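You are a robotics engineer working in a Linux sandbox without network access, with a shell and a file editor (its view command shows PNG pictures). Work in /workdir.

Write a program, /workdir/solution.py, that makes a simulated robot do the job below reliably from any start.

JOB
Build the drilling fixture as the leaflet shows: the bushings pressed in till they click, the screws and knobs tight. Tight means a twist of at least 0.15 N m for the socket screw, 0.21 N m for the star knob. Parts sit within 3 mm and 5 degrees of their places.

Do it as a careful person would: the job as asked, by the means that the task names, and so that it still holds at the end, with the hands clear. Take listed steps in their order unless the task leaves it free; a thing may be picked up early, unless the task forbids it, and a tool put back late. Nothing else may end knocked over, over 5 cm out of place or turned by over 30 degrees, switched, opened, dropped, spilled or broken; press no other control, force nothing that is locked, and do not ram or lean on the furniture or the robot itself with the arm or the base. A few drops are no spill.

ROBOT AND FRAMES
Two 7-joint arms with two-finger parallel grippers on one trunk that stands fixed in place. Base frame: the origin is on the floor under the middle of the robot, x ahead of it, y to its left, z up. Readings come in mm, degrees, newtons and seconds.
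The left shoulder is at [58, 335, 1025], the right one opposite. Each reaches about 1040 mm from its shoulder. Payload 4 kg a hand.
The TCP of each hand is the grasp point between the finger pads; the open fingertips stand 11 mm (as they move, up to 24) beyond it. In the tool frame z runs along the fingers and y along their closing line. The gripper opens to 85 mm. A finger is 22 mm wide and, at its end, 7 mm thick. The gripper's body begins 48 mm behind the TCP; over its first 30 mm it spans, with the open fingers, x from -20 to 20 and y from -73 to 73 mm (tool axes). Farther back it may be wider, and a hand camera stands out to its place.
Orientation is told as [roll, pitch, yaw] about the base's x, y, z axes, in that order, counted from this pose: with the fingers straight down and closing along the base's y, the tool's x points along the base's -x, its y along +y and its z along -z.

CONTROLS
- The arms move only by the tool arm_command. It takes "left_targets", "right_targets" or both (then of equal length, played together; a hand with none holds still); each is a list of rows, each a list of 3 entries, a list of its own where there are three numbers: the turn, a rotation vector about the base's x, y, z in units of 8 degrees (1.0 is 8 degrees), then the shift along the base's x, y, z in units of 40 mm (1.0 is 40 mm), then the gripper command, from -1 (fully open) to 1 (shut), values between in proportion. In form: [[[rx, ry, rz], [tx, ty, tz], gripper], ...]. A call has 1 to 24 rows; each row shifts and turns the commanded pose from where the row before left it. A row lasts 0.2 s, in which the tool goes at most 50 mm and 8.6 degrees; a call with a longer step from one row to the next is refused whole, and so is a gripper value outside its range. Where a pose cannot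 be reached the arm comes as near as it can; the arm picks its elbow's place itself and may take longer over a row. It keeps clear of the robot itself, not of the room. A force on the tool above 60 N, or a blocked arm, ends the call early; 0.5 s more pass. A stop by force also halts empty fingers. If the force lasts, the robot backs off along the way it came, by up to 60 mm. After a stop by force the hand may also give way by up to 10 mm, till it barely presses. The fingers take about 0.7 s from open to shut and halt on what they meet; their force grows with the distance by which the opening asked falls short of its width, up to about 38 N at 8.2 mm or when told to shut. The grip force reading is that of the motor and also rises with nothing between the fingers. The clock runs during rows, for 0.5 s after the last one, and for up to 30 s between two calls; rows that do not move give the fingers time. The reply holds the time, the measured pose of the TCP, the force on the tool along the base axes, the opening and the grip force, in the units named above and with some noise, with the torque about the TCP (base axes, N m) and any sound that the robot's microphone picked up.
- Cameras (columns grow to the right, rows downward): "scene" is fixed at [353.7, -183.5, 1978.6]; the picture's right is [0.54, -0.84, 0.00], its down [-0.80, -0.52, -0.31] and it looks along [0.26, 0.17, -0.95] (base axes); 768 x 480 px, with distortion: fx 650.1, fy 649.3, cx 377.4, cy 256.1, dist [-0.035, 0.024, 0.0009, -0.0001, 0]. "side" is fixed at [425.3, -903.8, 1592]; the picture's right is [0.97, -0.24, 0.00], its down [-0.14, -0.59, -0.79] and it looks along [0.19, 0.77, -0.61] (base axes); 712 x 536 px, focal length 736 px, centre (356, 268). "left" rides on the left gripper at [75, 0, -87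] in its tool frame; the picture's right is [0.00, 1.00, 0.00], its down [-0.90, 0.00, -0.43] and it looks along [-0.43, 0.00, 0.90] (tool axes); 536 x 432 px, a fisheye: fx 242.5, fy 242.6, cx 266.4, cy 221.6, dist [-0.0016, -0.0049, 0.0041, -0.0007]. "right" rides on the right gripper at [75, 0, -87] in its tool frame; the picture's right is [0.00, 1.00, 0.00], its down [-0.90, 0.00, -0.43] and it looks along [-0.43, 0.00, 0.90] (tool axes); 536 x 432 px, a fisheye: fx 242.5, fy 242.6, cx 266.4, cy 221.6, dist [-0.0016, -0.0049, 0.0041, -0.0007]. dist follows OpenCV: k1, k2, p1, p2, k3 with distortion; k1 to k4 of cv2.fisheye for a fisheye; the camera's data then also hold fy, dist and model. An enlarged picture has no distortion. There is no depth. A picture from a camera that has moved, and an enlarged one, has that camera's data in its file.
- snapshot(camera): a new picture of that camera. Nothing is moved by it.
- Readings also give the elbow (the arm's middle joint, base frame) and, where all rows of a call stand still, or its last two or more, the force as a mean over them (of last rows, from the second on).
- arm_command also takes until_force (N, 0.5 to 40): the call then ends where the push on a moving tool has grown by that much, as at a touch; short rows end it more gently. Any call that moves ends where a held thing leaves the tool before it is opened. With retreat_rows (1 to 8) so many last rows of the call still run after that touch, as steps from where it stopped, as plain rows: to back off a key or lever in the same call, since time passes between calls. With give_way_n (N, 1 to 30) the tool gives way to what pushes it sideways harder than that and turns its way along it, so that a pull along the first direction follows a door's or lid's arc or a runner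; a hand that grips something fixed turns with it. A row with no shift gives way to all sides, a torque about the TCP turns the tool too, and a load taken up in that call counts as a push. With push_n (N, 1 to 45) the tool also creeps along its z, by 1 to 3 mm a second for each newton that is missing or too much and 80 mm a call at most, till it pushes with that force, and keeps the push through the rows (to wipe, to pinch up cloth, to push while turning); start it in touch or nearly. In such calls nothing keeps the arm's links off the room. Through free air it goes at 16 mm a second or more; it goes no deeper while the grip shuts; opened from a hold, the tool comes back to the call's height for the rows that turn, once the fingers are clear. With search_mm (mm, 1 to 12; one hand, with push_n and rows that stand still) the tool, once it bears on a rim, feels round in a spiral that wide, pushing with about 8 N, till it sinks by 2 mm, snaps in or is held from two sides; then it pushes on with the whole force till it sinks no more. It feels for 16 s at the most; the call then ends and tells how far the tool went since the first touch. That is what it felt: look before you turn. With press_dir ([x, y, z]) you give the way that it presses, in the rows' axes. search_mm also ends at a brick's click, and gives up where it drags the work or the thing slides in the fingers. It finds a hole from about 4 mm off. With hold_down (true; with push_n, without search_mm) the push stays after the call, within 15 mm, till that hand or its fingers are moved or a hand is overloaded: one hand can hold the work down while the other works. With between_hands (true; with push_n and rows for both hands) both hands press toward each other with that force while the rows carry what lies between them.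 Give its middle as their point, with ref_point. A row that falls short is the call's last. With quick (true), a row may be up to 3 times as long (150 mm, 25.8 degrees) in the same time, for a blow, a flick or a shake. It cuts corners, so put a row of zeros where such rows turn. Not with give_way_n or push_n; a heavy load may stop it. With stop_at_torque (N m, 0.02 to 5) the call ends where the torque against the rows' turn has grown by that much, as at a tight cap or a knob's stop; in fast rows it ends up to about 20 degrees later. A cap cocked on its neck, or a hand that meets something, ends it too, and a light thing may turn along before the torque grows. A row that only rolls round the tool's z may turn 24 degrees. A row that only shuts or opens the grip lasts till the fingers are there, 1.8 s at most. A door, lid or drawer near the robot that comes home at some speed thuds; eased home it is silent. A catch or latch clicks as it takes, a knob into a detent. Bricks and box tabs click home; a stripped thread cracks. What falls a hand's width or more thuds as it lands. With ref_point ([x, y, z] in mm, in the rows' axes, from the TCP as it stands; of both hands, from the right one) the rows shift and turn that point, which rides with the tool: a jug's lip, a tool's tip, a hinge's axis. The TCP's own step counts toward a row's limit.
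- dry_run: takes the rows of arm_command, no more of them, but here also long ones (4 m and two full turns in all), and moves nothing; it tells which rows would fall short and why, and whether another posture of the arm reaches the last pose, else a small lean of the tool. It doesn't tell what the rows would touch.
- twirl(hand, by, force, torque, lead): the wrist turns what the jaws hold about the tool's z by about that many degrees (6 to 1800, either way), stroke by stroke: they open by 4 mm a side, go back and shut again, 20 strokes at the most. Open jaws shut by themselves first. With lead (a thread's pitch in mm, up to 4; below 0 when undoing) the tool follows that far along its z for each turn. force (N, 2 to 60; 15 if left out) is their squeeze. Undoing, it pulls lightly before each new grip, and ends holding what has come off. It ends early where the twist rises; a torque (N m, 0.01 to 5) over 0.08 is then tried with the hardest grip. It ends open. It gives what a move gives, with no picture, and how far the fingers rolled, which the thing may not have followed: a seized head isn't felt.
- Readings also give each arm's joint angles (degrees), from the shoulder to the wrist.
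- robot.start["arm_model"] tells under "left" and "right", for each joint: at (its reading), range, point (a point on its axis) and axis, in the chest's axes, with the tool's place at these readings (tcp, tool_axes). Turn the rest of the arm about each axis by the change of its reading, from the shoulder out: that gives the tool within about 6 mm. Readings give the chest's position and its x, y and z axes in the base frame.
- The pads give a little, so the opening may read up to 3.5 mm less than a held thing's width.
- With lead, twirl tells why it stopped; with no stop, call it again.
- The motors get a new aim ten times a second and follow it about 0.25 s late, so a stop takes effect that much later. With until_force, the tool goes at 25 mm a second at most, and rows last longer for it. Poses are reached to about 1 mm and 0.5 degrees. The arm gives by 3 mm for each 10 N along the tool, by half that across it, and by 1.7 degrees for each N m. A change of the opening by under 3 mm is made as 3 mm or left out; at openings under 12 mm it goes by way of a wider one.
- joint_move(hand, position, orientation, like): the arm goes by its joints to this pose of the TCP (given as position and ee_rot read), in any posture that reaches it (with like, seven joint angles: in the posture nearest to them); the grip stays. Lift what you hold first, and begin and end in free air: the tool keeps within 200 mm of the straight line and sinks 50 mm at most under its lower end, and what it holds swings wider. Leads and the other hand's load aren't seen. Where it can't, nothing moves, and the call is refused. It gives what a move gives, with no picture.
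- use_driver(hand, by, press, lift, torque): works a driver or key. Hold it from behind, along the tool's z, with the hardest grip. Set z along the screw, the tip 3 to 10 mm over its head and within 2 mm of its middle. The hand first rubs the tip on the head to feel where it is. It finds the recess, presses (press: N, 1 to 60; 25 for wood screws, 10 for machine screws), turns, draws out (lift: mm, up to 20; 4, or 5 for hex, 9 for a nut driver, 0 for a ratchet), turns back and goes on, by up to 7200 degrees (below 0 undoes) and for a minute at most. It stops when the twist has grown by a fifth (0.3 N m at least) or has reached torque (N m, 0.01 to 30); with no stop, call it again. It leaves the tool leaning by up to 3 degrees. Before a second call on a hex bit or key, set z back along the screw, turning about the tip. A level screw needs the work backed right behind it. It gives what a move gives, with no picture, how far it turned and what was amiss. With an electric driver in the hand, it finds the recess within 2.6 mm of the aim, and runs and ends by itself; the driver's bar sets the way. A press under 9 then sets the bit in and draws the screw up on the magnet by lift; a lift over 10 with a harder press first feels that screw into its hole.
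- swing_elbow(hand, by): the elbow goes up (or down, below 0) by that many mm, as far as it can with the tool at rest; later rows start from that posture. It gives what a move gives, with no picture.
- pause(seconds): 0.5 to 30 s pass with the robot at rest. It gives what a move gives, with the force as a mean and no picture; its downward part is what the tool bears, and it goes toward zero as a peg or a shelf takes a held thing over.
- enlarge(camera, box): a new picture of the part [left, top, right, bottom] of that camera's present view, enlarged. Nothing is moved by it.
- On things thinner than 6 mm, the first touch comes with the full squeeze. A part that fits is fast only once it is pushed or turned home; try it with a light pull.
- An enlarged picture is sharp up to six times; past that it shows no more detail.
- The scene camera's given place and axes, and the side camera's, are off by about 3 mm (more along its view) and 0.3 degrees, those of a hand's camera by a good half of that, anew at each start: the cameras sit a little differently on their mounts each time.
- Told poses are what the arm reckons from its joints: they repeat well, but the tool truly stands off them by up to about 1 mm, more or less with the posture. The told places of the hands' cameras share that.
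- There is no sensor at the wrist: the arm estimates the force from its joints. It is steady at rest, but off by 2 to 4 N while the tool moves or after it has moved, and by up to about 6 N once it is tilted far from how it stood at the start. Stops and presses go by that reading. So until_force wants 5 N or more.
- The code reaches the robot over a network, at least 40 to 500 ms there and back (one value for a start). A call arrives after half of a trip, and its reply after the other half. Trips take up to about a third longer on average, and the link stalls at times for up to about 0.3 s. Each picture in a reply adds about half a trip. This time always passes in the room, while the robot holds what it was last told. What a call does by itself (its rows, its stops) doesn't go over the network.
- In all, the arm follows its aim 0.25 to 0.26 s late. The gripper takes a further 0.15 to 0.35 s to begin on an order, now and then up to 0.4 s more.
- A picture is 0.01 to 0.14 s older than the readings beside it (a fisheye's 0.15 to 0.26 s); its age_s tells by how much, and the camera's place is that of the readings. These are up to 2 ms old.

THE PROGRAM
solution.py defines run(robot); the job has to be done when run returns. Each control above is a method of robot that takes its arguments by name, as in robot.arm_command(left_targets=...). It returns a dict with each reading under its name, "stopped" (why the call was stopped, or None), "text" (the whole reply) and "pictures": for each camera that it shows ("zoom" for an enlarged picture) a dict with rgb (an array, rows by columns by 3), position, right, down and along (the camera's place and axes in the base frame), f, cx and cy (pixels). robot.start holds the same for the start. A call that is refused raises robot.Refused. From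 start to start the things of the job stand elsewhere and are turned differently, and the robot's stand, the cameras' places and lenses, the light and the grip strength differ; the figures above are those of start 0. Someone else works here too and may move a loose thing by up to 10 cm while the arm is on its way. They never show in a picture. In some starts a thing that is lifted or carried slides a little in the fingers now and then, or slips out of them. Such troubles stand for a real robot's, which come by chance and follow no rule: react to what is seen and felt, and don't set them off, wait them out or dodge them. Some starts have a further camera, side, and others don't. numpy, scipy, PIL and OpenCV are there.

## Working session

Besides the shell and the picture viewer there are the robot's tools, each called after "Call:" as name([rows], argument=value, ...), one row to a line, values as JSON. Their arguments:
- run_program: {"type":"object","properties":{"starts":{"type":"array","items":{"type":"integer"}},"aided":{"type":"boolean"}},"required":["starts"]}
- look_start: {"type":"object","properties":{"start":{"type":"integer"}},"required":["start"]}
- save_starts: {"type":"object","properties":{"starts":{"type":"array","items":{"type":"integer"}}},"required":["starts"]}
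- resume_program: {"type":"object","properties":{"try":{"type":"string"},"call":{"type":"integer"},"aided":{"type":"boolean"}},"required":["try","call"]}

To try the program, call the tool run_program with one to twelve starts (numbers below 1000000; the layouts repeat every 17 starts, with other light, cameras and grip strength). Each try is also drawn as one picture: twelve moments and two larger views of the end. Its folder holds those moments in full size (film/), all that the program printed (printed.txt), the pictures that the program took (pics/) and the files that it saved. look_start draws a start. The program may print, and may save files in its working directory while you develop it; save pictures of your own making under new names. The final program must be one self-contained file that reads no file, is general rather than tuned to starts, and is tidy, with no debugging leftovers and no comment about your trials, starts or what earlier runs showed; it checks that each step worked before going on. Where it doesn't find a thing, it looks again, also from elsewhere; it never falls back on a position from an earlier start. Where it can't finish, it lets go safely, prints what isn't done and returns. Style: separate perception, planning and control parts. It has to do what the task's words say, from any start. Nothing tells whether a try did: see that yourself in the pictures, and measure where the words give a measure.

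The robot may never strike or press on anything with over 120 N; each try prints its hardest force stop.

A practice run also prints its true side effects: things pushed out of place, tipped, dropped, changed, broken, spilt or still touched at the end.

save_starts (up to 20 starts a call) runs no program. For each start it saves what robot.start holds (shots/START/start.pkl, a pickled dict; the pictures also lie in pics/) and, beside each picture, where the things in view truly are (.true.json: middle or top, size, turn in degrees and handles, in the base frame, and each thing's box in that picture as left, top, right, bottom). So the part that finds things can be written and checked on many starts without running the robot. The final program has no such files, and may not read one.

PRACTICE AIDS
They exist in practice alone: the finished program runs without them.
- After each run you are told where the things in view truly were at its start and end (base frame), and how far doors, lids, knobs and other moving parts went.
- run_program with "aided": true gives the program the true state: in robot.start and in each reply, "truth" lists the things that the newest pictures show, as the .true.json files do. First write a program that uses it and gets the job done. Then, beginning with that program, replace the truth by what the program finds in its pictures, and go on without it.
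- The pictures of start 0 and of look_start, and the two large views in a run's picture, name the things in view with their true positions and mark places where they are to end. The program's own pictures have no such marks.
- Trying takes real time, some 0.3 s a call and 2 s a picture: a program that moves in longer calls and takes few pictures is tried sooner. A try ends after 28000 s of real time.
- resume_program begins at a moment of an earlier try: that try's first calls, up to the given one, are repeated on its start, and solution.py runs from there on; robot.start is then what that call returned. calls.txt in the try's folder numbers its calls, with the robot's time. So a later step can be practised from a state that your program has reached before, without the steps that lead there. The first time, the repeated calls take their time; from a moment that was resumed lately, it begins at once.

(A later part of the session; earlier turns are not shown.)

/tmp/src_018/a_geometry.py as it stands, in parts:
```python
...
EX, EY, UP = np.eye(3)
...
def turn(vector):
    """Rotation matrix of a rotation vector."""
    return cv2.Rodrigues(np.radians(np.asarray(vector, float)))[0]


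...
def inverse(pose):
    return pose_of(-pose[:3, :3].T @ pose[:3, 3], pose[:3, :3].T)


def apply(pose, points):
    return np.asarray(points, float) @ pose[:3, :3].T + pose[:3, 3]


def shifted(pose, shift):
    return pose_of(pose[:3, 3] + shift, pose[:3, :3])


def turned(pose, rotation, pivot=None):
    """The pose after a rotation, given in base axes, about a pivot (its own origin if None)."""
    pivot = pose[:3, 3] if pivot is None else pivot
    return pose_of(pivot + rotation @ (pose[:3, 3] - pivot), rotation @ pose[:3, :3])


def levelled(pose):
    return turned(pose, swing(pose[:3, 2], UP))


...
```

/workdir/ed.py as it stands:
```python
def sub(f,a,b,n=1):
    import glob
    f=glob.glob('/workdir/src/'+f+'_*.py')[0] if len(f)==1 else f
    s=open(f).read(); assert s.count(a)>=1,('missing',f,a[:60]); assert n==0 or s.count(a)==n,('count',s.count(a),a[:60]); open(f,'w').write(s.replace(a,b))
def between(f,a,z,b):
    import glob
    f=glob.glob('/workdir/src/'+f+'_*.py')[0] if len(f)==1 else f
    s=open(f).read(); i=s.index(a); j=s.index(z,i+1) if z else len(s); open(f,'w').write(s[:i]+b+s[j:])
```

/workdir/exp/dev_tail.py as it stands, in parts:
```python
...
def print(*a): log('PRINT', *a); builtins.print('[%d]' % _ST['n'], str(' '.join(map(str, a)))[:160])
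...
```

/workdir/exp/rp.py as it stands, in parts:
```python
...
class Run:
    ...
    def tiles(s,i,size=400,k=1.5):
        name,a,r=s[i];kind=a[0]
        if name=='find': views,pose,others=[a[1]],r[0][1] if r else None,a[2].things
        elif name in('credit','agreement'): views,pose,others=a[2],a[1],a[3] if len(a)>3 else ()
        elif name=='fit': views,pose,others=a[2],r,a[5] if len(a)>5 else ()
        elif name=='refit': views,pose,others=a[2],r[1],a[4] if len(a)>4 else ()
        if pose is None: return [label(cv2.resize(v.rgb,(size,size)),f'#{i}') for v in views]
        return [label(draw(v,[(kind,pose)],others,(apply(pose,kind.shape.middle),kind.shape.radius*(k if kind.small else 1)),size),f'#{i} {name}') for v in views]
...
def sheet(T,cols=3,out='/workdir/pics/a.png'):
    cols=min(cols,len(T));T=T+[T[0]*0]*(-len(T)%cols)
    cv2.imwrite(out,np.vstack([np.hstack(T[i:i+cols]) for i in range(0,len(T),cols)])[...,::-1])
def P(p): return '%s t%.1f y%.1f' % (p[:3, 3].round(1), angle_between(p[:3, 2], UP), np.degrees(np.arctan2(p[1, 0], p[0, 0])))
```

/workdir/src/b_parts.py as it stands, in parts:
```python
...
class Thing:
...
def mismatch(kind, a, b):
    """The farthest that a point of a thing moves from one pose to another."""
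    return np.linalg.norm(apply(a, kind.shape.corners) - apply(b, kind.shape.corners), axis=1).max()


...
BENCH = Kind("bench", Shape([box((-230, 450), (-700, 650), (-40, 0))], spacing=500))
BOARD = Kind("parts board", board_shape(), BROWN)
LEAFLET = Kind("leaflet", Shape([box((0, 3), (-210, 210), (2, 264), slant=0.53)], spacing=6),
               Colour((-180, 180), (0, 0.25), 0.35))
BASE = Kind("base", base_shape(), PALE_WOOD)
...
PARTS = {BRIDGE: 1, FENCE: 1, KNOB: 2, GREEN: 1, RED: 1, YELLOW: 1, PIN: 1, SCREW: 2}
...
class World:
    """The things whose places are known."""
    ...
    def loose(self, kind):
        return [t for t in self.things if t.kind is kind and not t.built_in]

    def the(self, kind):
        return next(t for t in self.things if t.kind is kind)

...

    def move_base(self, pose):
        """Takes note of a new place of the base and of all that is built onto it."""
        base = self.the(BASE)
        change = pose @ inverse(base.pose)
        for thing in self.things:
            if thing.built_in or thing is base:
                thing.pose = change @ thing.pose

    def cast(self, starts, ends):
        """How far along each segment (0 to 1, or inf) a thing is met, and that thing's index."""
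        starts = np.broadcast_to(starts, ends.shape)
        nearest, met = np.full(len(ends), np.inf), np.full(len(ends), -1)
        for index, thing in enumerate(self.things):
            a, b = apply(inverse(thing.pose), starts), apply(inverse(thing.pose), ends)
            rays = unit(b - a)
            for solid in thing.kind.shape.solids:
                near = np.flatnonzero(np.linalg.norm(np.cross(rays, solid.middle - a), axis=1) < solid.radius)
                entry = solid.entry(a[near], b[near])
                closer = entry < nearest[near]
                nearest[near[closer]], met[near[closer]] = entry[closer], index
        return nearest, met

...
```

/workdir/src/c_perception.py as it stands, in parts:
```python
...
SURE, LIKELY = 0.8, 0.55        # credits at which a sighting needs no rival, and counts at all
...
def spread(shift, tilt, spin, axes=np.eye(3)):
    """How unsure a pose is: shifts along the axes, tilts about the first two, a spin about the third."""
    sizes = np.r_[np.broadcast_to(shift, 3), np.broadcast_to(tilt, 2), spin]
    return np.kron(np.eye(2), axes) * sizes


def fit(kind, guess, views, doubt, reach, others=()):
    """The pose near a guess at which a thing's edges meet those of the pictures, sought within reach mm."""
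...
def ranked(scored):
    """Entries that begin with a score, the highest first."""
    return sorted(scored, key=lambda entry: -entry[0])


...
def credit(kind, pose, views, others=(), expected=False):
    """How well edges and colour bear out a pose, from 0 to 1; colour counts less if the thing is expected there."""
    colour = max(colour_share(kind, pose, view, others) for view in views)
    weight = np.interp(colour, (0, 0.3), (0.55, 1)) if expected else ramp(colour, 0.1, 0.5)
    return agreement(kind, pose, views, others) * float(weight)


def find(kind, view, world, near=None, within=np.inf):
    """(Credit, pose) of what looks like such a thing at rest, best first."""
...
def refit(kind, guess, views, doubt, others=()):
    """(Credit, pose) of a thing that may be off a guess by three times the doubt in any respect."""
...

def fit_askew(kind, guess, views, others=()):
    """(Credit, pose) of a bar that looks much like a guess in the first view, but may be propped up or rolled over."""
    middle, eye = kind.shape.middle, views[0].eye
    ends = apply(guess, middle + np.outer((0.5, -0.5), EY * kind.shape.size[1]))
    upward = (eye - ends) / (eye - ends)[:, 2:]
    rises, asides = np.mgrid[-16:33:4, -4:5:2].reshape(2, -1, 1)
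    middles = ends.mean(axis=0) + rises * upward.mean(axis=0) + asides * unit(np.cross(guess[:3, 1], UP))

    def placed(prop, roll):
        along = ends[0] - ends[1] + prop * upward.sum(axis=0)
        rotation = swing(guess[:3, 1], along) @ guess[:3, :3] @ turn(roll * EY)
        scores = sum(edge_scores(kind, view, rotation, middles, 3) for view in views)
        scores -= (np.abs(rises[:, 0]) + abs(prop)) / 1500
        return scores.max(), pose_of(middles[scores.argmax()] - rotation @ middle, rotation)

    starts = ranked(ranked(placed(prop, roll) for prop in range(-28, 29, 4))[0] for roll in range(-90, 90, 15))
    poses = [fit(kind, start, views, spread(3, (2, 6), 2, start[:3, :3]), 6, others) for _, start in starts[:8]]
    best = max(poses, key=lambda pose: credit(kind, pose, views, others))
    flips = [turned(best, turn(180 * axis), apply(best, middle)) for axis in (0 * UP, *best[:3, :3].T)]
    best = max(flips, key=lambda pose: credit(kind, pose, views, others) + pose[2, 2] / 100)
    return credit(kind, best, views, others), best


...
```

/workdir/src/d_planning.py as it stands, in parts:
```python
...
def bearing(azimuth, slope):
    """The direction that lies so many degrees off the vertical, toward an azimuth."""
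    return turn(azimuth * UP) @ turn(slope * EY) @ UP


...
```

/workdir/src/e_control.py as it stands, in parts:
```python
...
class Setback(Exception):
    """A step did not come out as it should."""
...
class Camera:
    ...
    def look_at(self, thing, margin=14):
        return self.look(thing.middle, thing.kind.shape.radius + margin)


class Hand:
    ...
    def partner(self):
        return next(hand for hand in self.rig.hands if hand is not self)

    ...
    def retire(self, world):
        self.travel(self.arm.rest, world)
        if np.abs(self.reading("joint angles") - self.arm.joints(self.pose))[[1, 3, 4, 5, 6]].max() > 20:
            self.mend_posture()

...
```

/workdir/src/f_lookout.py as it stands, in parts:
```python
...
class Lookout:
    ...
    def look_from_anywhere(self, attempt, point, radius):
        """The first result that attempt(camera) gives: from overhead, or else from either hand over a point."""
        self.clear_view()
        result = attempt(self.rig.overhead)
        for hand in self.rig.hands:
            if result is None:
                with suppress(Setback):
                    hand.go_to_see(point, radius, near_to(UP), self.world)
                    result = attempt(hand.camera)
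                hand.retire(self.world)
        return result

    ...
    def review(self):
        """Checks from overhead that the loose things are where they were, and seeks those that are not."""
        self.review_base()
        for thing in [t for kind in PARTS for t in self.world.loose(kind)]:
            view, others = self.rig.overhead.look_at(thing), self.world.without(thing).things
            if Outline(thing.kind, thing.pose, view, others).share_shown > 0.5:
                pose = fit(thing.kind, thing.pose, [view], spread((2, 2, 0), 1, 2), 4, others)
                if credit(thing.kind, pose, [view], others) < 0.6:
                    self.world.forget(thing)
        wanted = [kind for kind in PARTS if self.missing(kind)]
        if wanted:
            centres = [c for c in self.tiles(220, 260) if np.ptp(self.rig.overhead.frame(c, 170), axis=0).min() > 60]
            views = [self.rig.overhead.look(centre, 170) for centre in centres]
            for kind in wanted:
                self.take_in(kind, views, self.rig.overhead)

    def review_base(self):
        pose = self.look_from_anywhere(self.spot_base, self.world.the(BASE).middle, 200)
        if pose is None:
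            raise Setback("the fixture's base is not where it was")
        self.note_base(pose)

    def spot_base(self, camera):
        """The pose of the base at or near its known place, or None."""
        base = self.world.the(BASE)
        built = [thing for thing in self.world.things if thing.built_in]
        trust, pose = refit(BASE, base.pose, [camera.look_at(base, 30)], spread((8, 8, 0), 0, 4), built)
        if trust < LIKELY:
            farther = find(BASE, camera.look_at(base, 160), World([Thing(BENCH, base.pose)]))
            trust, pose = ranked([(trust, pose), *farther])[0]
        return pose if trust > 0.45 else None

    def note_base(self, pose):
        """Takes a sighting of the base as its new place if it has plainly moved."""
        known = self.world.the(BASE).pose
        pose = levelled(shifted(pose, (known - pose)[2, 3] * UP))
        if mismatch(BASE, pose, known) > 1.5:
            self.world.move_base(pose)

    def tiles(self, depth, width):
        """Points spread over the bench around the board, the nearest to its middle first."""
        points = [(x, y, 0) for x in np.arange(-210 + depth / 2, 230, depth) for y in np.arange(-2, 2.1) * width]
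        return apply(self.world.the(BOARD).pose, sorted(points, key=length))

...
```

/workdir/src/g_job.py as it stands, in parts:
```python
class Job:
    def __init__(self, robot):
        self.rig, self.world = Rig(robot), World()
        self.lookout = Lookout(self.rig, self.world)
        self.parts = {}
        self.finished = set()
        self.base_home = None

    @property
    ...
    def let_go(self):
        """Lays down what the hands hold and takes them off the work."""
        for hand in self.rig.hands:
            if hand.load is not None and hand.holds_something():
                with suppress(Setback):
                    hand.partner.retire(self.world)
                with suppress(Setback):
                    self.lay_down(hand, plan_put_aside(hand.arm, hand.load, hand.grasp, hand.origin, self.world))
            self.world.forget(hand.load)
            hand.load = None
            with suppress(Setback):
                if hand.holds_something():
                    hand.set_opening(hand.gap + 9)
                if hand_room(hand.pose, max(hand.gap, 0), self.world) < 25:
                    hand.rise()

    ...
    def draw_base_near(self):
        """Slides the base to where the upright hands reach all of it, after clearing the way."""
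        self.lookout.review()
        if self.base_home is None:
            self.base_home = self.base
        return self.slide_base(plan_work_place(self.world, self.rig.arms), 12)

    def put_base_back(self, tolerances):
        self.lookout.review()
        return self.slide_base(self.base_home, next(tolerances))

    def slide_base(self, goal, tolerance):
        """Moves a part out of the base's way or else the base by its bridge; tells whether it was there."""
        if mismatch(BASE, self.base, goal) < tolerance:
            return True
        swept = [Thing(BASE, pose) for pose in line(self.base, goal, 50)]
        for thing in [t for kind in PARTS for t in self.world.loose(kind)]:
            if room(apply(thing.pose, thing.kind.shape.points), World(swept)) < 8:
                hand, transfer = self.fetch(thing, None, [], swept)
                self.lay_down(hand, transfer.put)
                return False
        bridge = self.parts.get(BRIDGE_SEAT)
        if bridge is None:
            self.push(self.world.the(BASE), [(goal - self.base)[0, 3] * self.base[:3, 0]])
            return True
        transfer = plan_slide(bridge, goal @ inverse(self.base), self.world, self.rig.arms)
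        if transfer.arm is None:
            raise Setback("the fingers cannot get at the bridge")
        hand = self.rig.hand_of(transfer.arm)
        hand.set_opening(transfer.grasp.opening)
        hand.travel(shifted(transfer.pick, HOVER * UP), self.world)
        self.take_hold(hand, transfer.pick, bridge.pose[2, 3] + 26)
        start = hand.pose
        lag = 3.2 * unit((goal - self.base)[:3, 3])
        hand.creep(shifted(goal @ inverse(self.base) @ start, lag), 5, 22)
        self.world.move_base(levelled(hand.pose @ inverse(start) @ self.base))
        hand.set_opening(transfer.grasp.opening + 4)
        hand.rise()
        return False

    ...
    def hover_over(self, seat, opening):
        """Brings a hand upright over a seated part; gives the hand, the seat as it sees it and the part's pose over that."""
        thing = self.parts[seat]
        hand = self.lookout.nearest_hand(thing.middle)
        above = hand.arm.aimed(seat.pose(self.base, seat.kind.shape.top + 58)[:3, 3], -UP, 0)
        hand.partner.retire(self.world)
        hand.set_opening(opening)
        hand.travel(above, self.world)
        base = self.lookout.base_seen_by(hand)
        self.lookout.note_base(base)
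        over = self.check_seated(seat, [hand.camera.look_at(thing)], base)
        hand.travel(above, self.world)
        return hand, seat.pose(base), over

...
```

```bash
cd /workdir && export OMP_NUM_THREADS=1; for s in 112 116 113; do echo == $s; grep -E "refit bridge|plan_transfer|PRINT|>> push" runs/020_start$s/log.txt | cut -c1-170 | head -24; done
```

```text
== 112
[82 131s]   #134 plan_transfer bridge right c2.8 fit=1 exact=1 w32.0/41.0 pick [599.9 171.5 775.3] t170.0 y57.7 put [ 704.7 -127.4  815.9] t170.0 y-90.1 (0.1s)
[91 210s]   #188 refit bridge 0.97 [611.8 190.7 748.8] t0.6 y147.6 d[-0. -0.  0.] a0.0 (0.1s)
[91 210s]   #189 plan_transfer bridge right c2.7 fit=1 exact=1 w32.0/41.0 pick [599.3 171.  775.3] t170.0 y57.6 put [ 704.7 -127.4  815.9] t170.0 y-90.1 (0.0s)
[106 236s] PRINT INJECT bridge [667.  32. 842.]
[107 237s] PRINT Setback: the bridge is not between the fingers.
[134 246s]   #237 plan_transfer NONE (15.7s)
[143 316s]   #291 refit bridge 0.95 [660.2  52.3 756.4] t0.1 y88.8 d[-0.   -0.02 -0.  ] a0.2 (0.2s)
[143 316s]   #292 plan_transfer NONE (16.0s)
[158 346s]   #315 plan_transfer socket screw right c1.0 fit=0 exact=1 w13.0/22.0 pick [ 562.3 -103.3  776.4] t165.5 y-44.4 put [ 674.3 -416.2  778.5] t165.5 y-60.0 (8.2s)
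[167 369s]   #327 plan_transfer socket screw right c1.0 fit=0 exact=1 w13.0/22.0 pick [ 561.9 -103.3  776.5] t165.5 y-45.8 put [ 674.2 -416.2  778.5] t165.5 y-60.0 (8.8s)
[197 412s] >> push base
[205 435s] >> push bridge
[217 468s] PRINT Setback: the fingers cannot get at the bridge.
[244 476s]   #391 plan_transfer NONE (16.9s)
[253 519s]   #445 refit bridge 0.94 [660.5  52.4 756.2] t0.1 y88.7 d[-0.   -0.01 -0.  ] a0.1 (0.2s)
[253 519s]   #446 plan_transfer NONE (16.9s)
[268 549s] >> push bridge
[277 576s] PRINT Setback: the fingers cannot get at the bridge.
[304 584s]   #504 plan_transfer NONE (17.3s)
[313 627s]   #558 refit bridge 0.94 [660.6  52.6 756.3] t0.3 y88.8 d[-0.   -0.01  0.  ] a0.1 (0.1s)
[313 627s]   #559 plan_transfer NONE (16.4s)
[328 657s] >> push bridge
[337 683s] PRINT Setback: the fingers cannot get at the bridge.
[364 691s]   #617 plan_transfer NONE (18.4s)
== 116
[81 116s]   #135 plan_transfer bridge left c1.2 fit=1 exact=1 w32.0/41.0 pick [718.5 466.7 766.5] t179.8 y-27.0 put [705.2  50.7 816.3] t180.0 y90.1 (0.1s)
[89 182s]   #189 refit bridge 0.95 [717.3 463.2 745. ] t4.6 y-118.2 d[-0. -0. -0.] a0.1 (0.1s)
[89 182s]   #190 plan_transfer bridge left c1.3 fit=1 exact=1 w32.0/41.0 pick [717.5 465.3 771. ] t175.4 y-28.0 put [705.2  50.7 816.3] t180.0 y90.1 (0.0s)
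[106 210s] PRINT INJECT bridge [717. 463. 780.]
[107 211s] PRINT Setback: the bridge is not between the fingers.
[132 217s]   #247 plan_transfer bridge left c2.6 fit=0 exact=0 w32.1/37.2 pick [715.3 474.2 772.9] t156.1 y-22.4 put [628.1 500.4 773.9] t164.0 y-0.2 (5.1s)
[140 240s]   #301 refit bridge 0.99 [716.4 461.2 745.5] t19.5 y-117.3 d[ 0.   -0.01 -0.  ] a0.1 (0.1s)
[140 240s]   #302 plan_transfer bridge left c2.9 fit=0 exact=1 w32.0/41.0 pick [680.8 490.2 772.5] t160.5 y-27.3 put [570.1 450.7 770.7] t180.0 y-0.0 (1.1s)
[174 280s]   #329 plan_transfer bridge left c0.9 fit=1 exact=1 w32.0/41.0 pick [618.5 451.1 766.7] t169.8 y0.0 put [705.2  54.  816. ] t170.0 y90.1 (0.0s)
[182 291s]   #383 refit bridge 0.99 [615.4 450.6 740.6] t0.3 y-89.7 d[0.   0.01 0.  ] a0.1 (0.1s)
[182 291s]   #384 plan_transfer bridge left c0.9 fit=1 exact=1 w32.0/41.0 pick [618.7 450.6 766.4] t170.0 y0.3 put [705.2  54.  816. ] t170.0 y90.1 (0.0s)
[201 317s] PRINT INJECT bridge [661. 251. 800.]
[202 318s] PRINT Setback: the bridge is not between the fingers.
[229 328s]   #421 plan_transfer bridge left c1.6 fit=1 exact=1 w32.0/41.0 pick [660.5 295.2 782.5] t173.5 y16.5 put [705.2  74.  816. ] t170.0 y90.1 (0.0s)
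[237 349s]   #475 refit bridge 0.90 [639.7 288.6 755.4] t3.7 y-73.5 d[-0.  0.  0.] a0.0 (0.1s)
[237 349s]   #476 plan_transfer bridge left c1.5 fit=1 exact=1 w32.0/41.0 pick [641.4 289.5 782. ] t173.1 y16.4 put [705.2  54.  816. ] t170.0 y90.1 (0.0s)
[252 373s] PRINT INJECT bridge [652. 241. 804.]
[253 374s] PRINT Setback: the bridge is not between the fingers.
[280 383s]   #524 plan_transfer NONE (15.7s)
[288 445s]   #578 refit bridge 0.89 [634.9 265.2 755.3] t3.8 y-85.8 d[-0.    0.01  0.  ] a0.0 (0.2s)
[288 445s]   #579 plan_transfer NONE (15.6s)
[302 473s]   #602 plan_transfer star knob left c0.0 fit=0 exact=1 w31.1/40.1 pick [581.4 148.1 783.7] t179.3 y-27.3 put [710.1 355.7 785.8] t180.0 y-0.0 (7.2s)
[310 495s]   #614 plan_transfer star knob left c0.0 fit=0 exact=1 w31.1/40.1 pick [581.7 149.1 783.8] t180.0 y-27.2 put [710.6 355.7 785.8] t180.0 y-0.0 (7.9s)
[332 529s] PRINT INJECT star knob [687. 318. 796.]
== 113
[75 122s]   #132 plan_transfer NONE (0.6s)
[84 208s]   #186 refit bridge 0.85 [ 867.7 -136.1  749. ] t0.7 y-1.1 d[-0.02 -0.    0.02] a0.2 (0.1s)
[84 208s]   #187 plan_transfer NONE (0.7s)
[99 223s]   #210 plan_transfer socket screw right c0.5 fit=0 exact=1 w13.0/22.0 pick [ 615.8 -183.3  775.7] t174.2 y-72.9 put [ 648.  -447.   777.7] t174.5 y-30.0 (6.1s)
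[107 247s]   #222 plan_transfer socket screw right c0.5 fit=0 exact=1 w13.0/22.0 pick [ 616.4 -183.3  775.7] t174.3 y-72.9 put [ 648.  -447.   777.7] t174.5 y-30.0 (6.7s)
[140 293s] >> push base
[148 320s] >> push bridge
[156 338s] PRINT Setback: the fingers cannot get at the bridge.
[172 347s]   #274 plan_transfer bridge right c2.6 fit=1 exact=1 w32.0/41.0 pick [ 767.5 -157.2  775.4] t170.0 y88.9 put [ 635.7 -174.   816. ] t170.0 y89.7 (0.3s)
[181 367s]   #328 refit bridge 0.91 [ 772.  -133.5  749.3] t2.0 y-1.2 d[-0.    0.01  0.  ] a0.0 (0.2s)
[181 367s]   #329 plan_transfer bridge right c2.2 fit=1 exact=1 w32.0/41.0 pick [ 771.9 -140.7  776.4] t160.0 y88.8 put [ 635.8 -157.9  817. ] t160.0 y89.7 (0.1s)
[194 394s] PRINT INJECT bridge [ 772. -134.  775.]
[195 395s] PRINT Setback: the bridge is not between the fingers.
[221 405s]   #365 plan_transfer bridge right c2.4 fit=1 exact=1 w32.0/41.0 pick [ 771.  -182.5  775.3] t170.0 y88.5 put [ 635.6 -199.   816. ] t170.0 y89.7 (0.1s)
[230 437s]   #419 refit bridge 0.98 [ 772.7 -134.1  749. ] t0.8 y-1.6 d[ 0.01 -0.   -0.  ] a0.1 (0.1s)
[230 437s]   #420 plan_transfer bridge right c2.4 fit=1 exact=1 w32.0/41.0 pick [ 771.3 -182.4  775.4] t170.0 y88.4 put [ 635.6 -199.   816. ] t170.0 y89.7 (0.1s)
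[244 465s] PRINT INJECT bridge [ 773. -134.  785.]
[245 466s] PRINT Setback: the bridge is not between the fingers.
[271 477s]   #456 plan_transfer bridge right c2.5 fit=1 exact=1 w32.0/41.0 pick [ 771.9 -142.9  776.3] t160.0 y-91.3 put [ 635.8 -157.9  817. ] t160.0 y-90.3 (0.1s)
[280 508s]   #510 refit bridge 0.96 [ 772.1 -135.6  748.9] t1.0 y-1.3 d[-0.01  0.    0.  ] a0.1 (0.2s)
[280 508s]   #511 plan_transfer bridge right c2.5 fit=1 exact=1 w32.0/41.0 pick [ 772.  -142.9  776.4] t160.0 y-91.3 put [ 635.8 -157.9  817. ] t160.0 y-90.3 (0.1s)
[297 541s] PRINT INJECT bridge [ 727. -141.  830.]
[298 542s] PRINT Setback: the bridge is not between the fingers.
[324 551s]   #548 plan_transfer NONE (33.7s)
```

```bash
cd /workdir && export OMP_NUM_THREADS=1 && W=200 ./L 020_start112 205 217 a | cut -c1-200; cat > /tmp/a.py <<'E'
exec(open('/workdir/exp/rp.py').read())
T=[]
for d,i in(('020_start112',445),('020_start116',578),('020_start113',None)):
    R=Run(d)
    if i is None: i=[k for k,r in enumerate(R.rec) if r[0]=='refit' and k>548][0]
    T+=R.tiles(i,480)
    n,a,r=R[i+1];print(d,i,[(t.kind.name,P(t.pose)) for t in a[2].things if not t.kind.small])
sheet(T,3)
E
python3 /tmp/a.py
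```

```text
[205] . arm_c r 8 [741.8, -151.6, 825.2] [-0.3, 14.9, 179.8] F [-0.5, -1.0, -0.5] g 0.0 q [ 18 55 3 61 2 49 -18] 
[205] >> push bridge
[207] . arm_c r 24 [379.1, -535.3, 1043.5] [-1.3, 1.8, 144.2] F [-0.2, 0.0, 1.0] g 0.0 q [-22 9 14 97 -4 72 1] 
[208] . arm_c r 4 [320.1, -600.1, 1079.6] [0.0, 0.1, 133.7] F [0.6, 0.0, 2.0] g 0.0 q [-29 9 20 91 -3 81 4] 
[209] . arm_c l 1 [320.3, 599.1, 1079.2] [-0.1, -0.3, -134.2] F [-0.7, 1.0, 1.0] g 0.0 q [-95 20 -68 89 18 84 -19] 
[211] . arm_c l 24 [612.8, 148.2, 878.6] [8.3, -46.6, -102.6] F [-0.5, 4.1, -0.6] g 0.0 q [-30 62 -52 80 -4 51 -80] 
[212] . arm_c l 4 [661.1, 72.8, 843.0] [-0.2, -54.9, -90.9] F [-0.2, 4.1, -0.2] g 0.0 q [-22 73 -52 68 -8 50 -84] 
[213] . arm_c l 12 uf8 [661.5, 70.9, 799.6] [0.0, -54.9, -91.5] F [1.0, 3.0, -1.3] g 0.0 q [-21 77 -51 67 -7 48 -81] 
[214] . arm_c l 24 uf20 [663.5, 164.5, 799.4] [0.0, -54.9, -91.0] F [0.5, 3.4, -1.1] g 0.0 q [-29 78 -51 66 -6 56 -77] 
[215] . arm_c l 3 uf20 [662.8, 176.3, 798.7] [0.0, -54.9, -91.4] F [0.7, 3.1, -1.1] g 0.0 q [-30 78 -50 65 -6 58 -76] 
[216] . arm_c l 1 [662.9, 171.8, 798.9] [0.0, -54.9, -91.4] F [1.1, 4.3, -1.6] g 0.0 q [-29 78 -50 65 -6 58 -76] 
[217] . arm_c l 8 [662.9, 171.7, 843.8] [0.0, -54.9, -91.5] F [-0.2, 4.5, -0.3] g 0.0 q [-30 73 -51 66 -7 60 -79] 
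[217] PRINT Setback: the fingers cannot get at the bridge.
[217] >> let_go
020_start112 445 [('bench', '[ 714.9 -150.4  740.5] t0.0 y-0.0'), ('base', '[ 656.1 -148.5  749.5] t0.0 y-1.6'), ('parts board', '[ 714.7 -150.4  749.5] t0.0 y-0.0'), ('leaflet', '[ 962.4 -166.4  740.5] t0.0 y6.6'), ('fence', '[713.2  18.7 755.9] t0.2 y88.5'), ('bridge', '[660.5  52.4 756.5] t0.0 y88.7')]
020_start116 578 [('bench', '[715.2  50.7 740.6] t0.0 y0.0'), ('base', '[725.2  50.7 749.6] t0.0 y0.1'), ('parts board', '[715.2  50.7 749.6] t0.0 y0.0'), ('leaflet', '[976.2 -21.5 740.6] t0.0 y4.4'), ('bridge', '[634.9 265.2 755.5] t3.8 y-85.8'), ('fence', '[715.3 237.9 755.9] t0.1 y96.5')]
020_start113 602 [('bench', '[ 715.5 -149.3  740.6] t0.0 y0.1'), ('base', '[ 655.8 -150.8  749.6] t0.0 y-0.3'), ('parts board', '[ 715.5 -149.3  749.6] t0.0 y0.1'), ('leaflet', '[1088.1 -159.7  740.6] t0.0 y152.0'), ('fence', '[715.3  32.4 756.1] t0.1 y90.0'), ('bridge', '[ 749.6 -139.5  749.6] t0.0 y-0.7')]
```

View /workdir/pics/a.png

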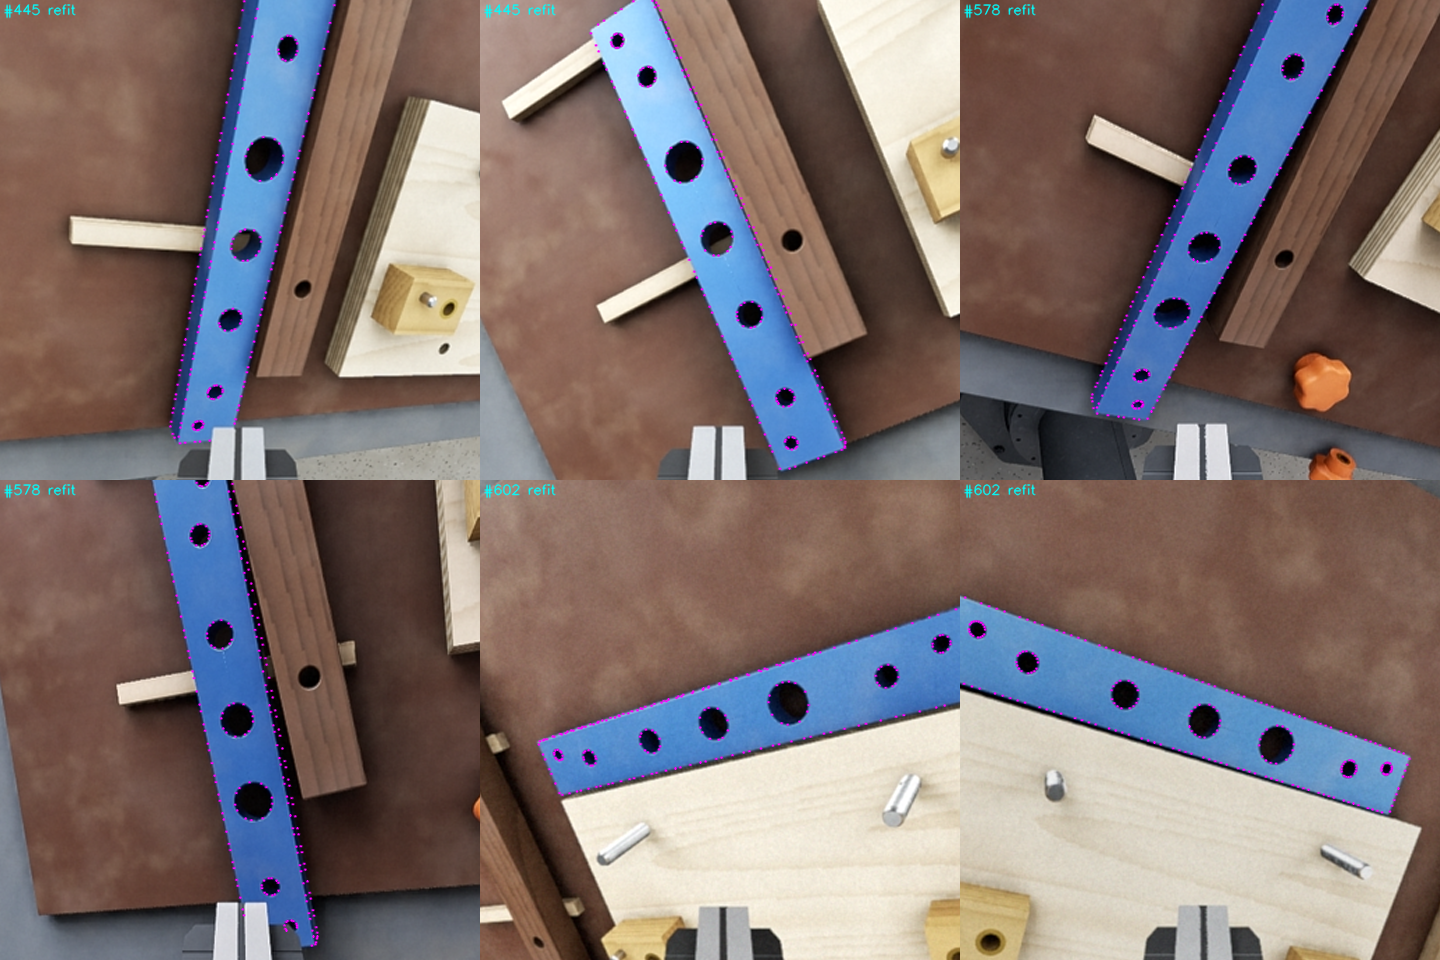

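```bash
cd /workdir && export OMP_NUM_THREADS=1 && grep -E "fit (stop pin|parts board)|refit base|PRINT|>> (slide|push)|find stop pin" runs/020_start36/log.txt | cut -c1-120 | awk 'NR<48'; grep STOP runs/020_start36/log.txt | cut -c1-250 | head
```

```text
[53 112s]   #39 fit parts board [ 715.  -100.1  749.7] t0.0 y-0.0 d[0.13 0.38 0.  ] a0.0 (0.0s)
[55 112s]   #41 refit base 0.94 [ 725.1 -100.1  749.7] t0.0 y0.0 d[-0.03  0.01  0.  ] a0.0 (0.0s)
[72 112s]   #109 find stop pin [0.44 0.38 0.23] [ 698.2 -170.6  802.7] t1.1 y-0.7 (0.7s)
[72 112s]   #110 find stop pin [0.95 0.55 0.44] [ 747.2 -295.1  771.7] t0.1 y0.1 (0.7s)
[72 112s]   #111 find stop pin [0.98 0.56 0.42] [ 747.2 -295.2  771.7] t0.2 y-1.9 (0.5s)
[72 112s]   #113 find stop pin [0.96 0.57 0.55] [ 747.3 -295.1  771.7] t0.1 y-2.0 (0.3s)
[72 112s]   #114 find stop pin [0.38 0.38 0.23] [704.4   9.  796.7] t90.1 y-90.6 (0.5s)
[72 112s]   #115 find stop pin [0.43 0.4  0.4 ] [ 701.8 -725.2  747.7] t89.4 y-82.3 (0.6s)
[72 112s]   #117 find stop pin [0.45 0.41 0.41] [ 694.8 -740.   747.7] t89.7 y-170.5 (0.5s)
[73 112s]   #119 find stop pin [0.94 0.55 0.36] [ 747.2 -294.9  771.7] t0.2 y0.7 (0.3s)
[97 208s] PRINT INJECT bridge [659.  88. 804.]
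[98 208s] PRINT Setback: the bridge is not between the fingers.
[104 219s]   #193 refit base 0.94 [ 725.1 -100.1  749.7] t0.0 y0.0 d[-0.03  0.01  0.  ] a0.0 (0.0s)
[105 219s]   #194 refit base 0.94 [ 725.1 -100.1  749.7] t0.0 y0.0 d[-0.03  0.01  0.  ] a0.0 (0.0s)
[112 219s]   #207 fit stop pin [ 747.2 -295.   771.7] t0.2 y0.8 d[ 0.02 -0.04  0.  ] a0.2 (0.0s)
[155 278s] PRINT INJECT bridge [640.  89. 804.]
[156 279s] PRINT Setback: the bridge is not between the fingers.
[163 295s]   #306 refit base 0.94 [ 725.1 -100.1  749.7] t0.0 y0.0 d[-0.02  0.01  0.  ] a0.0 (0.0s)
[164 295s]   #307 refit base 0.94 [ 725.1 -100.1  749.7] t0.0 y0.0 d[-0.02  0.01  0.  ] a0.0 (0.0s)
[171 295s]   #320 fit stop pin [ 747.2 -295.   771.7] t0.1 y0.8 d[ 0.05 -0.03  0.  ] a0.2 (0.0s)
[211 355s] PRINT INJECT bridge [672.  -2. 810.]
[212 356s] PRINT Setback: the bridge is not between the fingers.
[217 364s]   #420 refit base 0.88 [ 725.1 -100.1  749.7] t0.0 y0.0 d[-0.01 -0.    0.  ] a0.0 (0.0s)
[218 364s]   #421 refit base 0.88 [ 725.1 -100.1  749.7] t0.0 y0.0 d[-0.01 -0.01  0.  ] a0.0 (0.0s)
[225 364s]   #434 fit stop pin [ 747.2 -295.   771.7] t0.2 y0.8 d[ 0.03 -0.05  0.  ] a0.1 (0.0s)
[294 464s]   #540 refit base 0.95 [ 725.1 -100.1  749.7] t0.0 y0.0 d[ 0.02 -0.02  0.  ] a0.0 (0.0s)
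[301 464s]   #553 fit stop pin [ 747.2 -295.   771.7] t0.2 y0.8 d[ 0.05 -0.03  0.  ] a0.2 (0.0s)
[303 464s] >> slide_base
[312 489s]   #570 fit parts board [ 715.3 -100.1  749.7] t0.0 y-0.0 d[ 0.23 -0.    0.  ] a0.0 (0.1s)
[331 521s] PRINT INJECT star knob [590. 155. 797.]
[332 522s] PRINT Setback: the star knob is not between the fingers.
[336 529s]   #577 refit base 0.96 [ 725.1 -100.1  749.7] t0.0 y0.0 d[ 0.02 -0.02  0.  ] a0.0 (0.0s)
[337 529s]   #578 refit base 0.95 [ 725.1 -100.1  749.7] t0.0 y0.0 d[ 0.02 -0.02  0.  ] a0.0 (0.0s)
[343 529s]   #589 fit stop pin [ 747.2 -295.   771.7] t0.3 y0.8 d[ 0.04 -0.05  0.  ] a0.2 (0.0s)
[356 529s] >> slide_base
[364 553s]   #617 fit parts board [ 715.3 -100.1  749.7] t0.0 y-0.0 d[0. 0. 0.] a0.0 (0.0s)
[387 594s]   #624 refit base 0.95 [ 725.1 -100.1  749.7] t0.0 y-0.0 d[ 0.02 -0.02  0.  ] a0.0 (0.0s)
[394 594s]   #637 fit stop pin [ 747.2 -295.   771.7] t0.2 y0.8 d[ 0.04 -0.06  0.  ] a0.1 (0.0s)
[396 594s] >> slide_base
[412 628s]   #645 refit base 0.95 [ 628.2 -100.   749.6] t0.0 y-0.1 d[ 0.14 -0.03  0.  ] a0.1 (0.0s)
[419 628s]   #658 fit stop pin [ 747.2 -295.   771.7] t0.2 y0.8 d[ 0.01 -0.05  0.  ] a0.1 (0.0s)
[421 628s] >> slide_base
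[422 628s]   #664 refit base 0.95 [ 628.2 -100.   749.6] t0.0 y-0.1 d[ 0.14 -0.03  0.  ] a0.1 (0.0s)
[429 628s]   #677 fit stop pin [ 747.2 -295.   771.7] t0.2 y0.7 d[ 0.   -0.05  0.  ] a0.1 (0.0s)
[439 644s]   #694 fit parts board [ 715.3 -100.8  749.7] t0.0 y-0.0 d[-0.   -0.75  0.  ] a0.0 (0.1s)
[454 662s] PRINT INJECT red bushing [ 706. -296.  797.]
[455 663s] PRINT Setback: the red bushing is not between the fingers.
```

```bash
cd /workdir && export OMP_NUM_THREADS=1 && W=210 ./L 020_start36 439 480 a | cut -c1-200 | head -50
```

```text
[439] #686 find red bushing [0.99 0.5 0.4 ] [ 705.6 -295.9 771.5] t0.3 y-2.4
[439] #687 fit red bushing [ 705.3 -295.8 771.4] t0.1 y1.0 d[-0.03 -0.75 -0.33] a1.7
[439] #688 fit red bushing [ 705.3 -295.8 771.4] t0.1 y3.5 d[-0.25 0.02 -0.16] a5.9
[439] #689 fit red bushing [ 704.3 -297.7 779.4] t75.4 y147.8 d[-0.47 -0.4 -1.05] a1.8
[439] #690 credit red bushing 0.98
[439] #691 credit red bushing 0.98
[439] #692 credit red bushing 0.34
[439] #693 refit red bushing 0.99 [ 705.3 -295.8 771.4] t0.2 y5.2 d[-0.01 0.01 -0.01] a1.8
[439] #694 fit parts board [ 715.3 -100.8 749.7] t0.0 y-0.0 d[-0. -0.75 0. ] a0.0
[439] #695 plan_transfer red bushing right c0.2 fit=1 exact=1 w19.0/28.0 pick [ 705.3 -295.8 797.4] t180.0 y-24.8 put [608.1 -61.9 834.2] t180.0 y29.8
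[440] . arm_c r 1 [644.8, -287.7, 854.3] [-15.3, 11.3, 148.5] F [-0.4, -2.0, 0.1] g 27.6 q [-25 46 -42 93 40 37 -63] 
[442] . arm_c r 4 [704.9, -295.2, 841.5] [-0.1, 0.1, 155.1] F [-0.1, -1.0, -1.2] g 27.6 q [-11 62 -40 53 36 75 -46] 
[442] >> confirm red bushing right
[444] #697 fit red bushing [ 705.7 -295.9 771.7] t0.0 y5.2 d[ 0.39 -0.08 0. ] a0.0
[444] #698 credit red bushing 0.97
[445] . arm_c r 7 uf8 [705.3, -295.4, 809.3] [0.4, 0.1, 155.1] F [-0.9, -1.5, 0.1] g 27.6 q [-11 64 -40 54 38 73 -47] 
[446] . arm_c r 1 [705.9, -296.0, 808.6] [-0.3, -0.3, 155.6] F [-0.6, -2.0, 1.4] g 27.6 q [-12 65 -41 54 38 72 -46] 
[447] . arm_c r 1 [706.0, -296.1, 810.1] [-0.2, 0.2, 155.1] F [0.1, -1.4, 1.3] g 27.6 q [-12 64 -40 54 38 72 -47] 
[448] . arm_c r 1 [705.4, -295.9, 807.8] [0.4, 0.1, 155.1] F [0.0, -0.9, -0.5] g 27.6 q [-11 64 -40 54 38 72 -47] 
[449] . arm_c r 1 [705.5, -296.1, 810.7] [-0.2, -0.3, 155.1] F [-0.4, -0.5, -1.5] g 27.6 q [-12 64 -40 54 37 73 -46] 
[450] . arm_c r 1 [705.8, -295.6, 808.9] [-0.1, 0.2, 155.6] F [-0.9, -1.1, -0.5] g 27.6 q [-12 64 -40 55 38 72 -46] 
[451] . arm_c r 6 uf8 [706.0, -296.6, 796.6] [-0.1, 0.1, 155.1] F [-1.9, -2.0, -0.1] g 27.6 q [-12 65 -40 55 38 71 -47] 
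[452] . arm_c r 1 [706.3, -296.1, 797.4] [0.3, 0.0, 155.1] F [-1.9, -1.4, 0.1] g 18.9 q [-11 65 -40 54 38 71 -47] 
[453] . arm_c r 9 [705.6, -296.1, 842.5] [0.4, 0.0, 155.1] F [-1.6, -0.7, -1.6] g 24.5 q [-11 62 -40 52 36 76 -45] 
[454] . arm_c r 1 [705.7, -296.1, 842.5] [0.4, 0.0, 155.1] F [-1.5, -0.7, -1.6] g 0.0 q [-11 62 -40 52 36 76 -45] 
[454] PRINT INJECT red bushing [ 706. -296. 797.]
[455] . arm_c r 1 [705.7, -296.1, 842.5] [0.4, 0.0, 155.1] F [-1.6, -0.7, -1.5] g 0.0 q [-11 62 -40 52 36 76 -45] 
[455] PRINT Setback: the red bushing is not between the fingers.
[455] >> let_go
[456] . arm_c r 8 [705.3, -295.6, 887.5] [0.4, 0.0, 155.1] F [-0.6, -0.4, -0.3] g 0.0 q [-11 60 -42 48 36 82 -44] 
[458] . arm_c r 22 [320.5, -599.9, 1079.1] [-0.6, -0.2, 134.1] F [-0.2, -1.5, 0.2] g 0.0 q [-86 15 -52 89 11 82 -12] 
[460] #700 refit base 0.90 [ 628.3 -111.3 749.6] t0.0 y-0.2 d[ 0.28 -11.36 0. ] a0.1
[460] STATE
[460] >> mount red bushing
[460] >> review
[461] #701 refit base 0.94 [ 628.4 -111.3 749.6] t0.0 y-0.2 d[ 0.04 -0.03 0. ] a0.0
[462] #702 fit fence [715.9 81.4 756.1] t0.7 y90.0 d[ 0.65 -0.3 0. ] a0.6
[462] #703 credit fence 0.18
[463] #704 fit star knob [792.9 243. 749.7] t1.2 y34.1 d[-0.22 -2.12 0. ] a0.2
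[463] #705 credit star knob 0.14
[464] #706 fit star knob [590.6 148. 749.7] t0.8 y26.7 d[ 1.33 -0.54 0. ] a0.1
[464] #707 credit star knob 0.14
[465] #708 fit green bushing [ 656.6 -294.8 771.7] t0.7 y-5.1 d[-0.81 0.19 0. ] a0.4
[465] #709 credit green bushing 0.06
[466] #710 fit yellow bushing [ 610.7 -293.2 771.7] t0.5 y1.0 d[0.41 1.88 0. ] a0.1
[466] #711 credit yellow bushing 0.05
[467] #712 fit stop pin [ 744.1 -296. 771.7] t0.3 y0.7 d[-3.12 -1.04 0. ] a0.2
[467] #713 credit stop pin 0.10
[468] #714 fit socket screw [ 619.5 -379.6 756.2] t84.6 y170.7 d[-0.55 -1.06 0. ] a1.8
[468] #715 credit socket screw 0.31
```

```bash
cd /workdir && export OMP_NUM_THREADS=1 && cat > /tmp/e.py <<'E'
from ed import *
between('b','    def move_base(self, pose):','    def cast(','''    def move(self, carrier, pose):
        """Takes note of a new place of a thing and of all that rides on it."""
        shape, into = carrier.kind.shape, inverse(carrier.pose)
        for thing in self.things:
            over = (np.abs(apply(into, thing.middle) - shape.middle) < shape.size / 2)[:2].all()
            if thing is carrier or (over and thing.kind in (BASE, *PARTS)):
                thing.pose = pose @ into @ thing.pose

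''')
between('f','    def review_base(self):','    def tiles(self','''    def review_base(self):
        if not self.look_from_anywhere(self.track_base, self.world.the(BASE).middle, 200):
            raise Setback("the fixture's base is not where it was")

    def track_base(self, camera):
        self.track(self.world.the(BOARD), camera)
        return self.track(self.world.the(BASE), camera)

    def track(self, thing, camera):
        """Follows a thing that stands level to where it is now; tells whether it was to be seen."""
        others = [t for t in self.world.things if t.built_in]
        trust, pose = relocate(thing, camera.look_at(thing, 30), others)
        if trust < 0.7:
            trust, pose = ranked([(trust, pose), relocate(thing, camera.look_at(thing, 160), others)])[0]
        if trust > 0.45:
            self.note(thing, pose)
        return trust > 0.45

    def note(self, thing, pose):
        """Takes a sighting of a thing that stands level as its new place if it has plainly moved."""
        pose = levelled(shifted(pose, (thing.pose - pose)[2, 3] * UP))
        if mismatch(thing.kind, pose, thing.pose) > 1.5:
            self.world.move(thing, pose)

''')
sub('f','''        """The first result that attempt(camera) gives: from overhead, or else from either hand over a point."""''','''        """What attempt(camera) gives from overhead or, where that is nothing, from either hand over a point."""''')
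sub('f',"            if result is None:\n","            if not result:\n")
sub('f','''        self.review_base()
        for thing in [t for kind in PARTS''','''        self.review_base()
        for leaflet in self.world.loose(LEAFLET):
            self.track(leaflet, self.rig.overhead)
        for thing in [t for kind in PARTS''')
sub('c','''def fit_askew(''','''def relocate(thing, view, others=()):
    """(Credit, pose) of a thing that stands level and may have been slid from its known place."""
    kind = thing.kind
    best = refit(kind, thing.pose, [view], spread((8, 8, 0), 0, 600 / kind.shape.radius), others)
    if best[0] > SURE:
        return best
    ground = World([Thing(BENCH, shifted(thing.pose, kind.shape.corners[:, 2].min() * UP))])
    poses = [fit(kind, pose, [view], spread((4, 4, 0), 0, 1), 5, others)
             for _, pose in find(kind, view, ground, thing.middle, 200)[:2]]
    trust, pose = ranked([best] + [(credit(kind, pose, [view], others, True), pose) for pose in poses])[0]
    return (trust, pose) if trust > best[0] + 0.05 else best


def fit_askew(''')
sub('g',"self.lookout.note_base(base)","self.lookout.note(self.world.the(BASE), base)")
sub('g',"self.world.move_base(levelled(","self.world.move(self.world.the(BASE), levelled(")
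sub('g',"            self.base_home = self.base\n","            self.base_home = inverse(self.world.the(BOARD).pose) @ self.base\n")
sub('g',"return self.slide_base(self.base_home, next(tolerances))","return self.slide_base(self.world.the(BOARD).pose @ self.base_home, next(tolerances))")
sub('g',"        self.base_home = None\n","        self.base_home = None       # where on the board the base stood before it was drawn near\n")
sub('g','''                    hand.partner.retire(self.world)
                with suppress''','''                    hand.partner.retire(self.world)
                    self.lookout.track_base(self.rig.overhead)
                with suppress''')
E
PYTHONPATH=. python3 /tmp/e.py; cat > /tmp/a.py <<'E'
exec(open('/workdir/exp/rp.py').read())
rng=np.random.default_rng(0)
for d in sys.argv[1:]:
    R=Run(d)
    for kind in (BOARD,LEAFLET):
        ids=[i for i,r in enumerate(R.rec[:80]) if r[0]=='fit' and r[2][0][1]==kind.name]
        if not ids: print(d,kind.name,'none');continue
        n,a,true=R[ids[0]];v=a[2][0];out=[];t=time.time()
        for far in (0,6,12,30,60,100):
            g=turned(shifted(true,far*bearing(rng.choice([0,90,180,270,rng.uniform(0,360)]),90)),turn(UP*rng.uniform(-15,15)*(far>0)*(rng.random()<.6)))
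            c,p=relocate(Thing(kind,g),v);out.append('%.2f/%.1f'%(c,mismatch(kind,p,true)))
        print(d,kind.name,*out,'%.1fs'%(time.time()-t))
E
python3 /tmp/a.py $(cd runs; ls -d 020_* 018_start2* 017_*)
```

```text
017_start25 parts board 0.80/0.0 0.80/0.0 0.80/0.0 0.81/1.3 0.81/1.3 0.81/1.3 5.3s
017_start25 leaflet 0.75/0.8 0.75/0.0 0.75/1.2 0.75/0.0 0.79/1.5 0.79/1.5 8.9s
017_start26 parts board 0.75/0.1 0.75/0.1 0.75/0.0 0.75/0.1 0.75/0.7 0.75/0.6 9.7s
017_start26 leaflet 0.51/8.8 0.51/8.8 0.51/8.8 0.51/8.8 0.51/8.8 0.51/8.8 9.1s
017_start29 parts board 0.81/0.0 0.81/0.0 0.81/0.0 0.81/0.8 0.81/1.2 0.81/1.2 4.0s
017_start29 leaflet 0.80/0.0 0.80/0.0 0.80/0.0 0.80/0.0 0.80/0.2 0.80/0.2 9.3s
017_start30 parts board 0.79/0.1 0.78/0.0 0.78/0.0 0.78/0.5 0.78/0.5 0.78/0.5 10.2s
017_start30 leaflet 0.75/6.1 0.74/0.0 0.75/0.7 0.75/0.7 0.75/0.7 0.75/0.7 8.3s
017_start32 parts board 0.75/0.2 0.75/0.0 0.74/0.1 0.76/1.2 0.76/1.2 0.76/1.2 9.4s
017_start32 leaflet 0.72/0.0 0.72/0.2 0.72/0.2 0.72/0.2 0.72/0.2 0.65/714.5 8.9s
017_start33 parts board 0.81/0.0 0.80/0.0 0.81/0.0 0.81/1.1 0.81/1.1 0.81/1.1 5.1s
017_start33 leaflet 0.76/0.0 0.76/0.0 0.76/0.0 0.76/0.0 0.77/1.3 0.77/1.3 7.7s
017_start41 parts board 0.77/0.0 0.77/0.0 0.78/0.0 0.77/1.0 0.77/1.0 0.77/1.0 10.3s
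017_start41 leaflet 0.67/0.0 0.67/0.0 0.69/1.4 0.67/0.0 0.69/1.4 0.69/1.4 9.3s
018_start21 parts board 0.82/0.0 0.82/0.0 0.82/0.6 0.82/0.0 0.83/1.0 0.83/1.0 3.9s
018_start21 leaflet 0.74/0.0 0.74/0.0 0.74/0.0 0.74/0.3 0.74/0.3 0.75/0.3 6.4s
018_start23 parts board 0.78/0.0 0.79/0.0 0.78/1.3 0.78/1.3 0.78/1.3 0.78/1.3 11.0s
018_start23 leaflet 0.81/2.9 0.81/2.9 0.81/2.9 0.81/2.9 0.81/2.9 0.81/2.9 8.6s
018_start27 parts board 0.79/0.0 0.79/0.0 0.79/0.0 0.79/0.0 0.80/1.2 0.80/1.3 10.5s
018_start27 leaflet 0.75/0.0 0.75/0.0 0.79/1.6 0.74/0.0 0.79/1.6 0.79/1.6 8.7s
020_start106 parts board 0.82/0.0 0.82/0.0 0.82/0.0 0.82/0.6 0.82/1.2 0.82/1.2 4.0s
020_start106 leaflet 0.69/9.3 0.68/6.0 0.69/9.3 0.68/6.1 0.60/92.3 0.63/0.6 8.6s
020_start109 parts board 0.78/0.0 0.78/1.1 0.78/1.1 0.78/0.0 0.78/1.1 0.78/1.1 10.5s
020_start109 leaflet 0.82/3.3 0.82/3.3 0.82/3.3 0.82/3.3 0.82/3.3 0.82/3.3 9.0s
020_start112 parts board 0.78/0.0 0.78/0.0 0.78/0.0 0.78/0.0 0.78/1.6 0.78/1.6 10.4s
020_start112 leaflet 0.79/0.0 0.79/0.0 0.81/0.5 0.81/0.8 0.80/1.1 0.80/1.1 8.3s
020_start113 parts board 0.79/0.0 0.79/0.0 0.79/0.0 0.79/0.8 0.79/0.8 0.79/0.8 10.2s
020_start113 leaflet 0.46/553.6 0.46/553.6 0.46/553.6 0.46/553.6 0.50/552.4 0.46/553.6 10.6s
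020_start116 parts board 0.80/0.0 0.80/0.0 0.80/0.0 0.80/0.0 0.80/1.7 0.80/1.6 7.9s
020_start116 leaflet 0.76/0.0 0.76/0.0 0.76/0.0 0.76/0.0 0.79/1.7 0.79/1.7 8.9s
020_start18 parts board 0.82/0.0 0.81/0.8 0.81/0.8 0.81/0.8 0.81/0.8 0.81/0.8 8.4s
020_start18 leaflet 0.81/2.5 0.81/2.5 0.81/2.5 0.81/2.5 0.81/2.5 0.81/2.5 7.9s
020_start36 parts board 0.77/0.0 0.77/0.7 0.77/0.0 0.77/0.7 0.77/0.7 0.77/0.7 10.6s
020_start36 leaflet 0.74/0.2 0.74/1.8 0.74/0.1 0.74/0.1 0.74/1.8 0.74/1.8 9.3s
```

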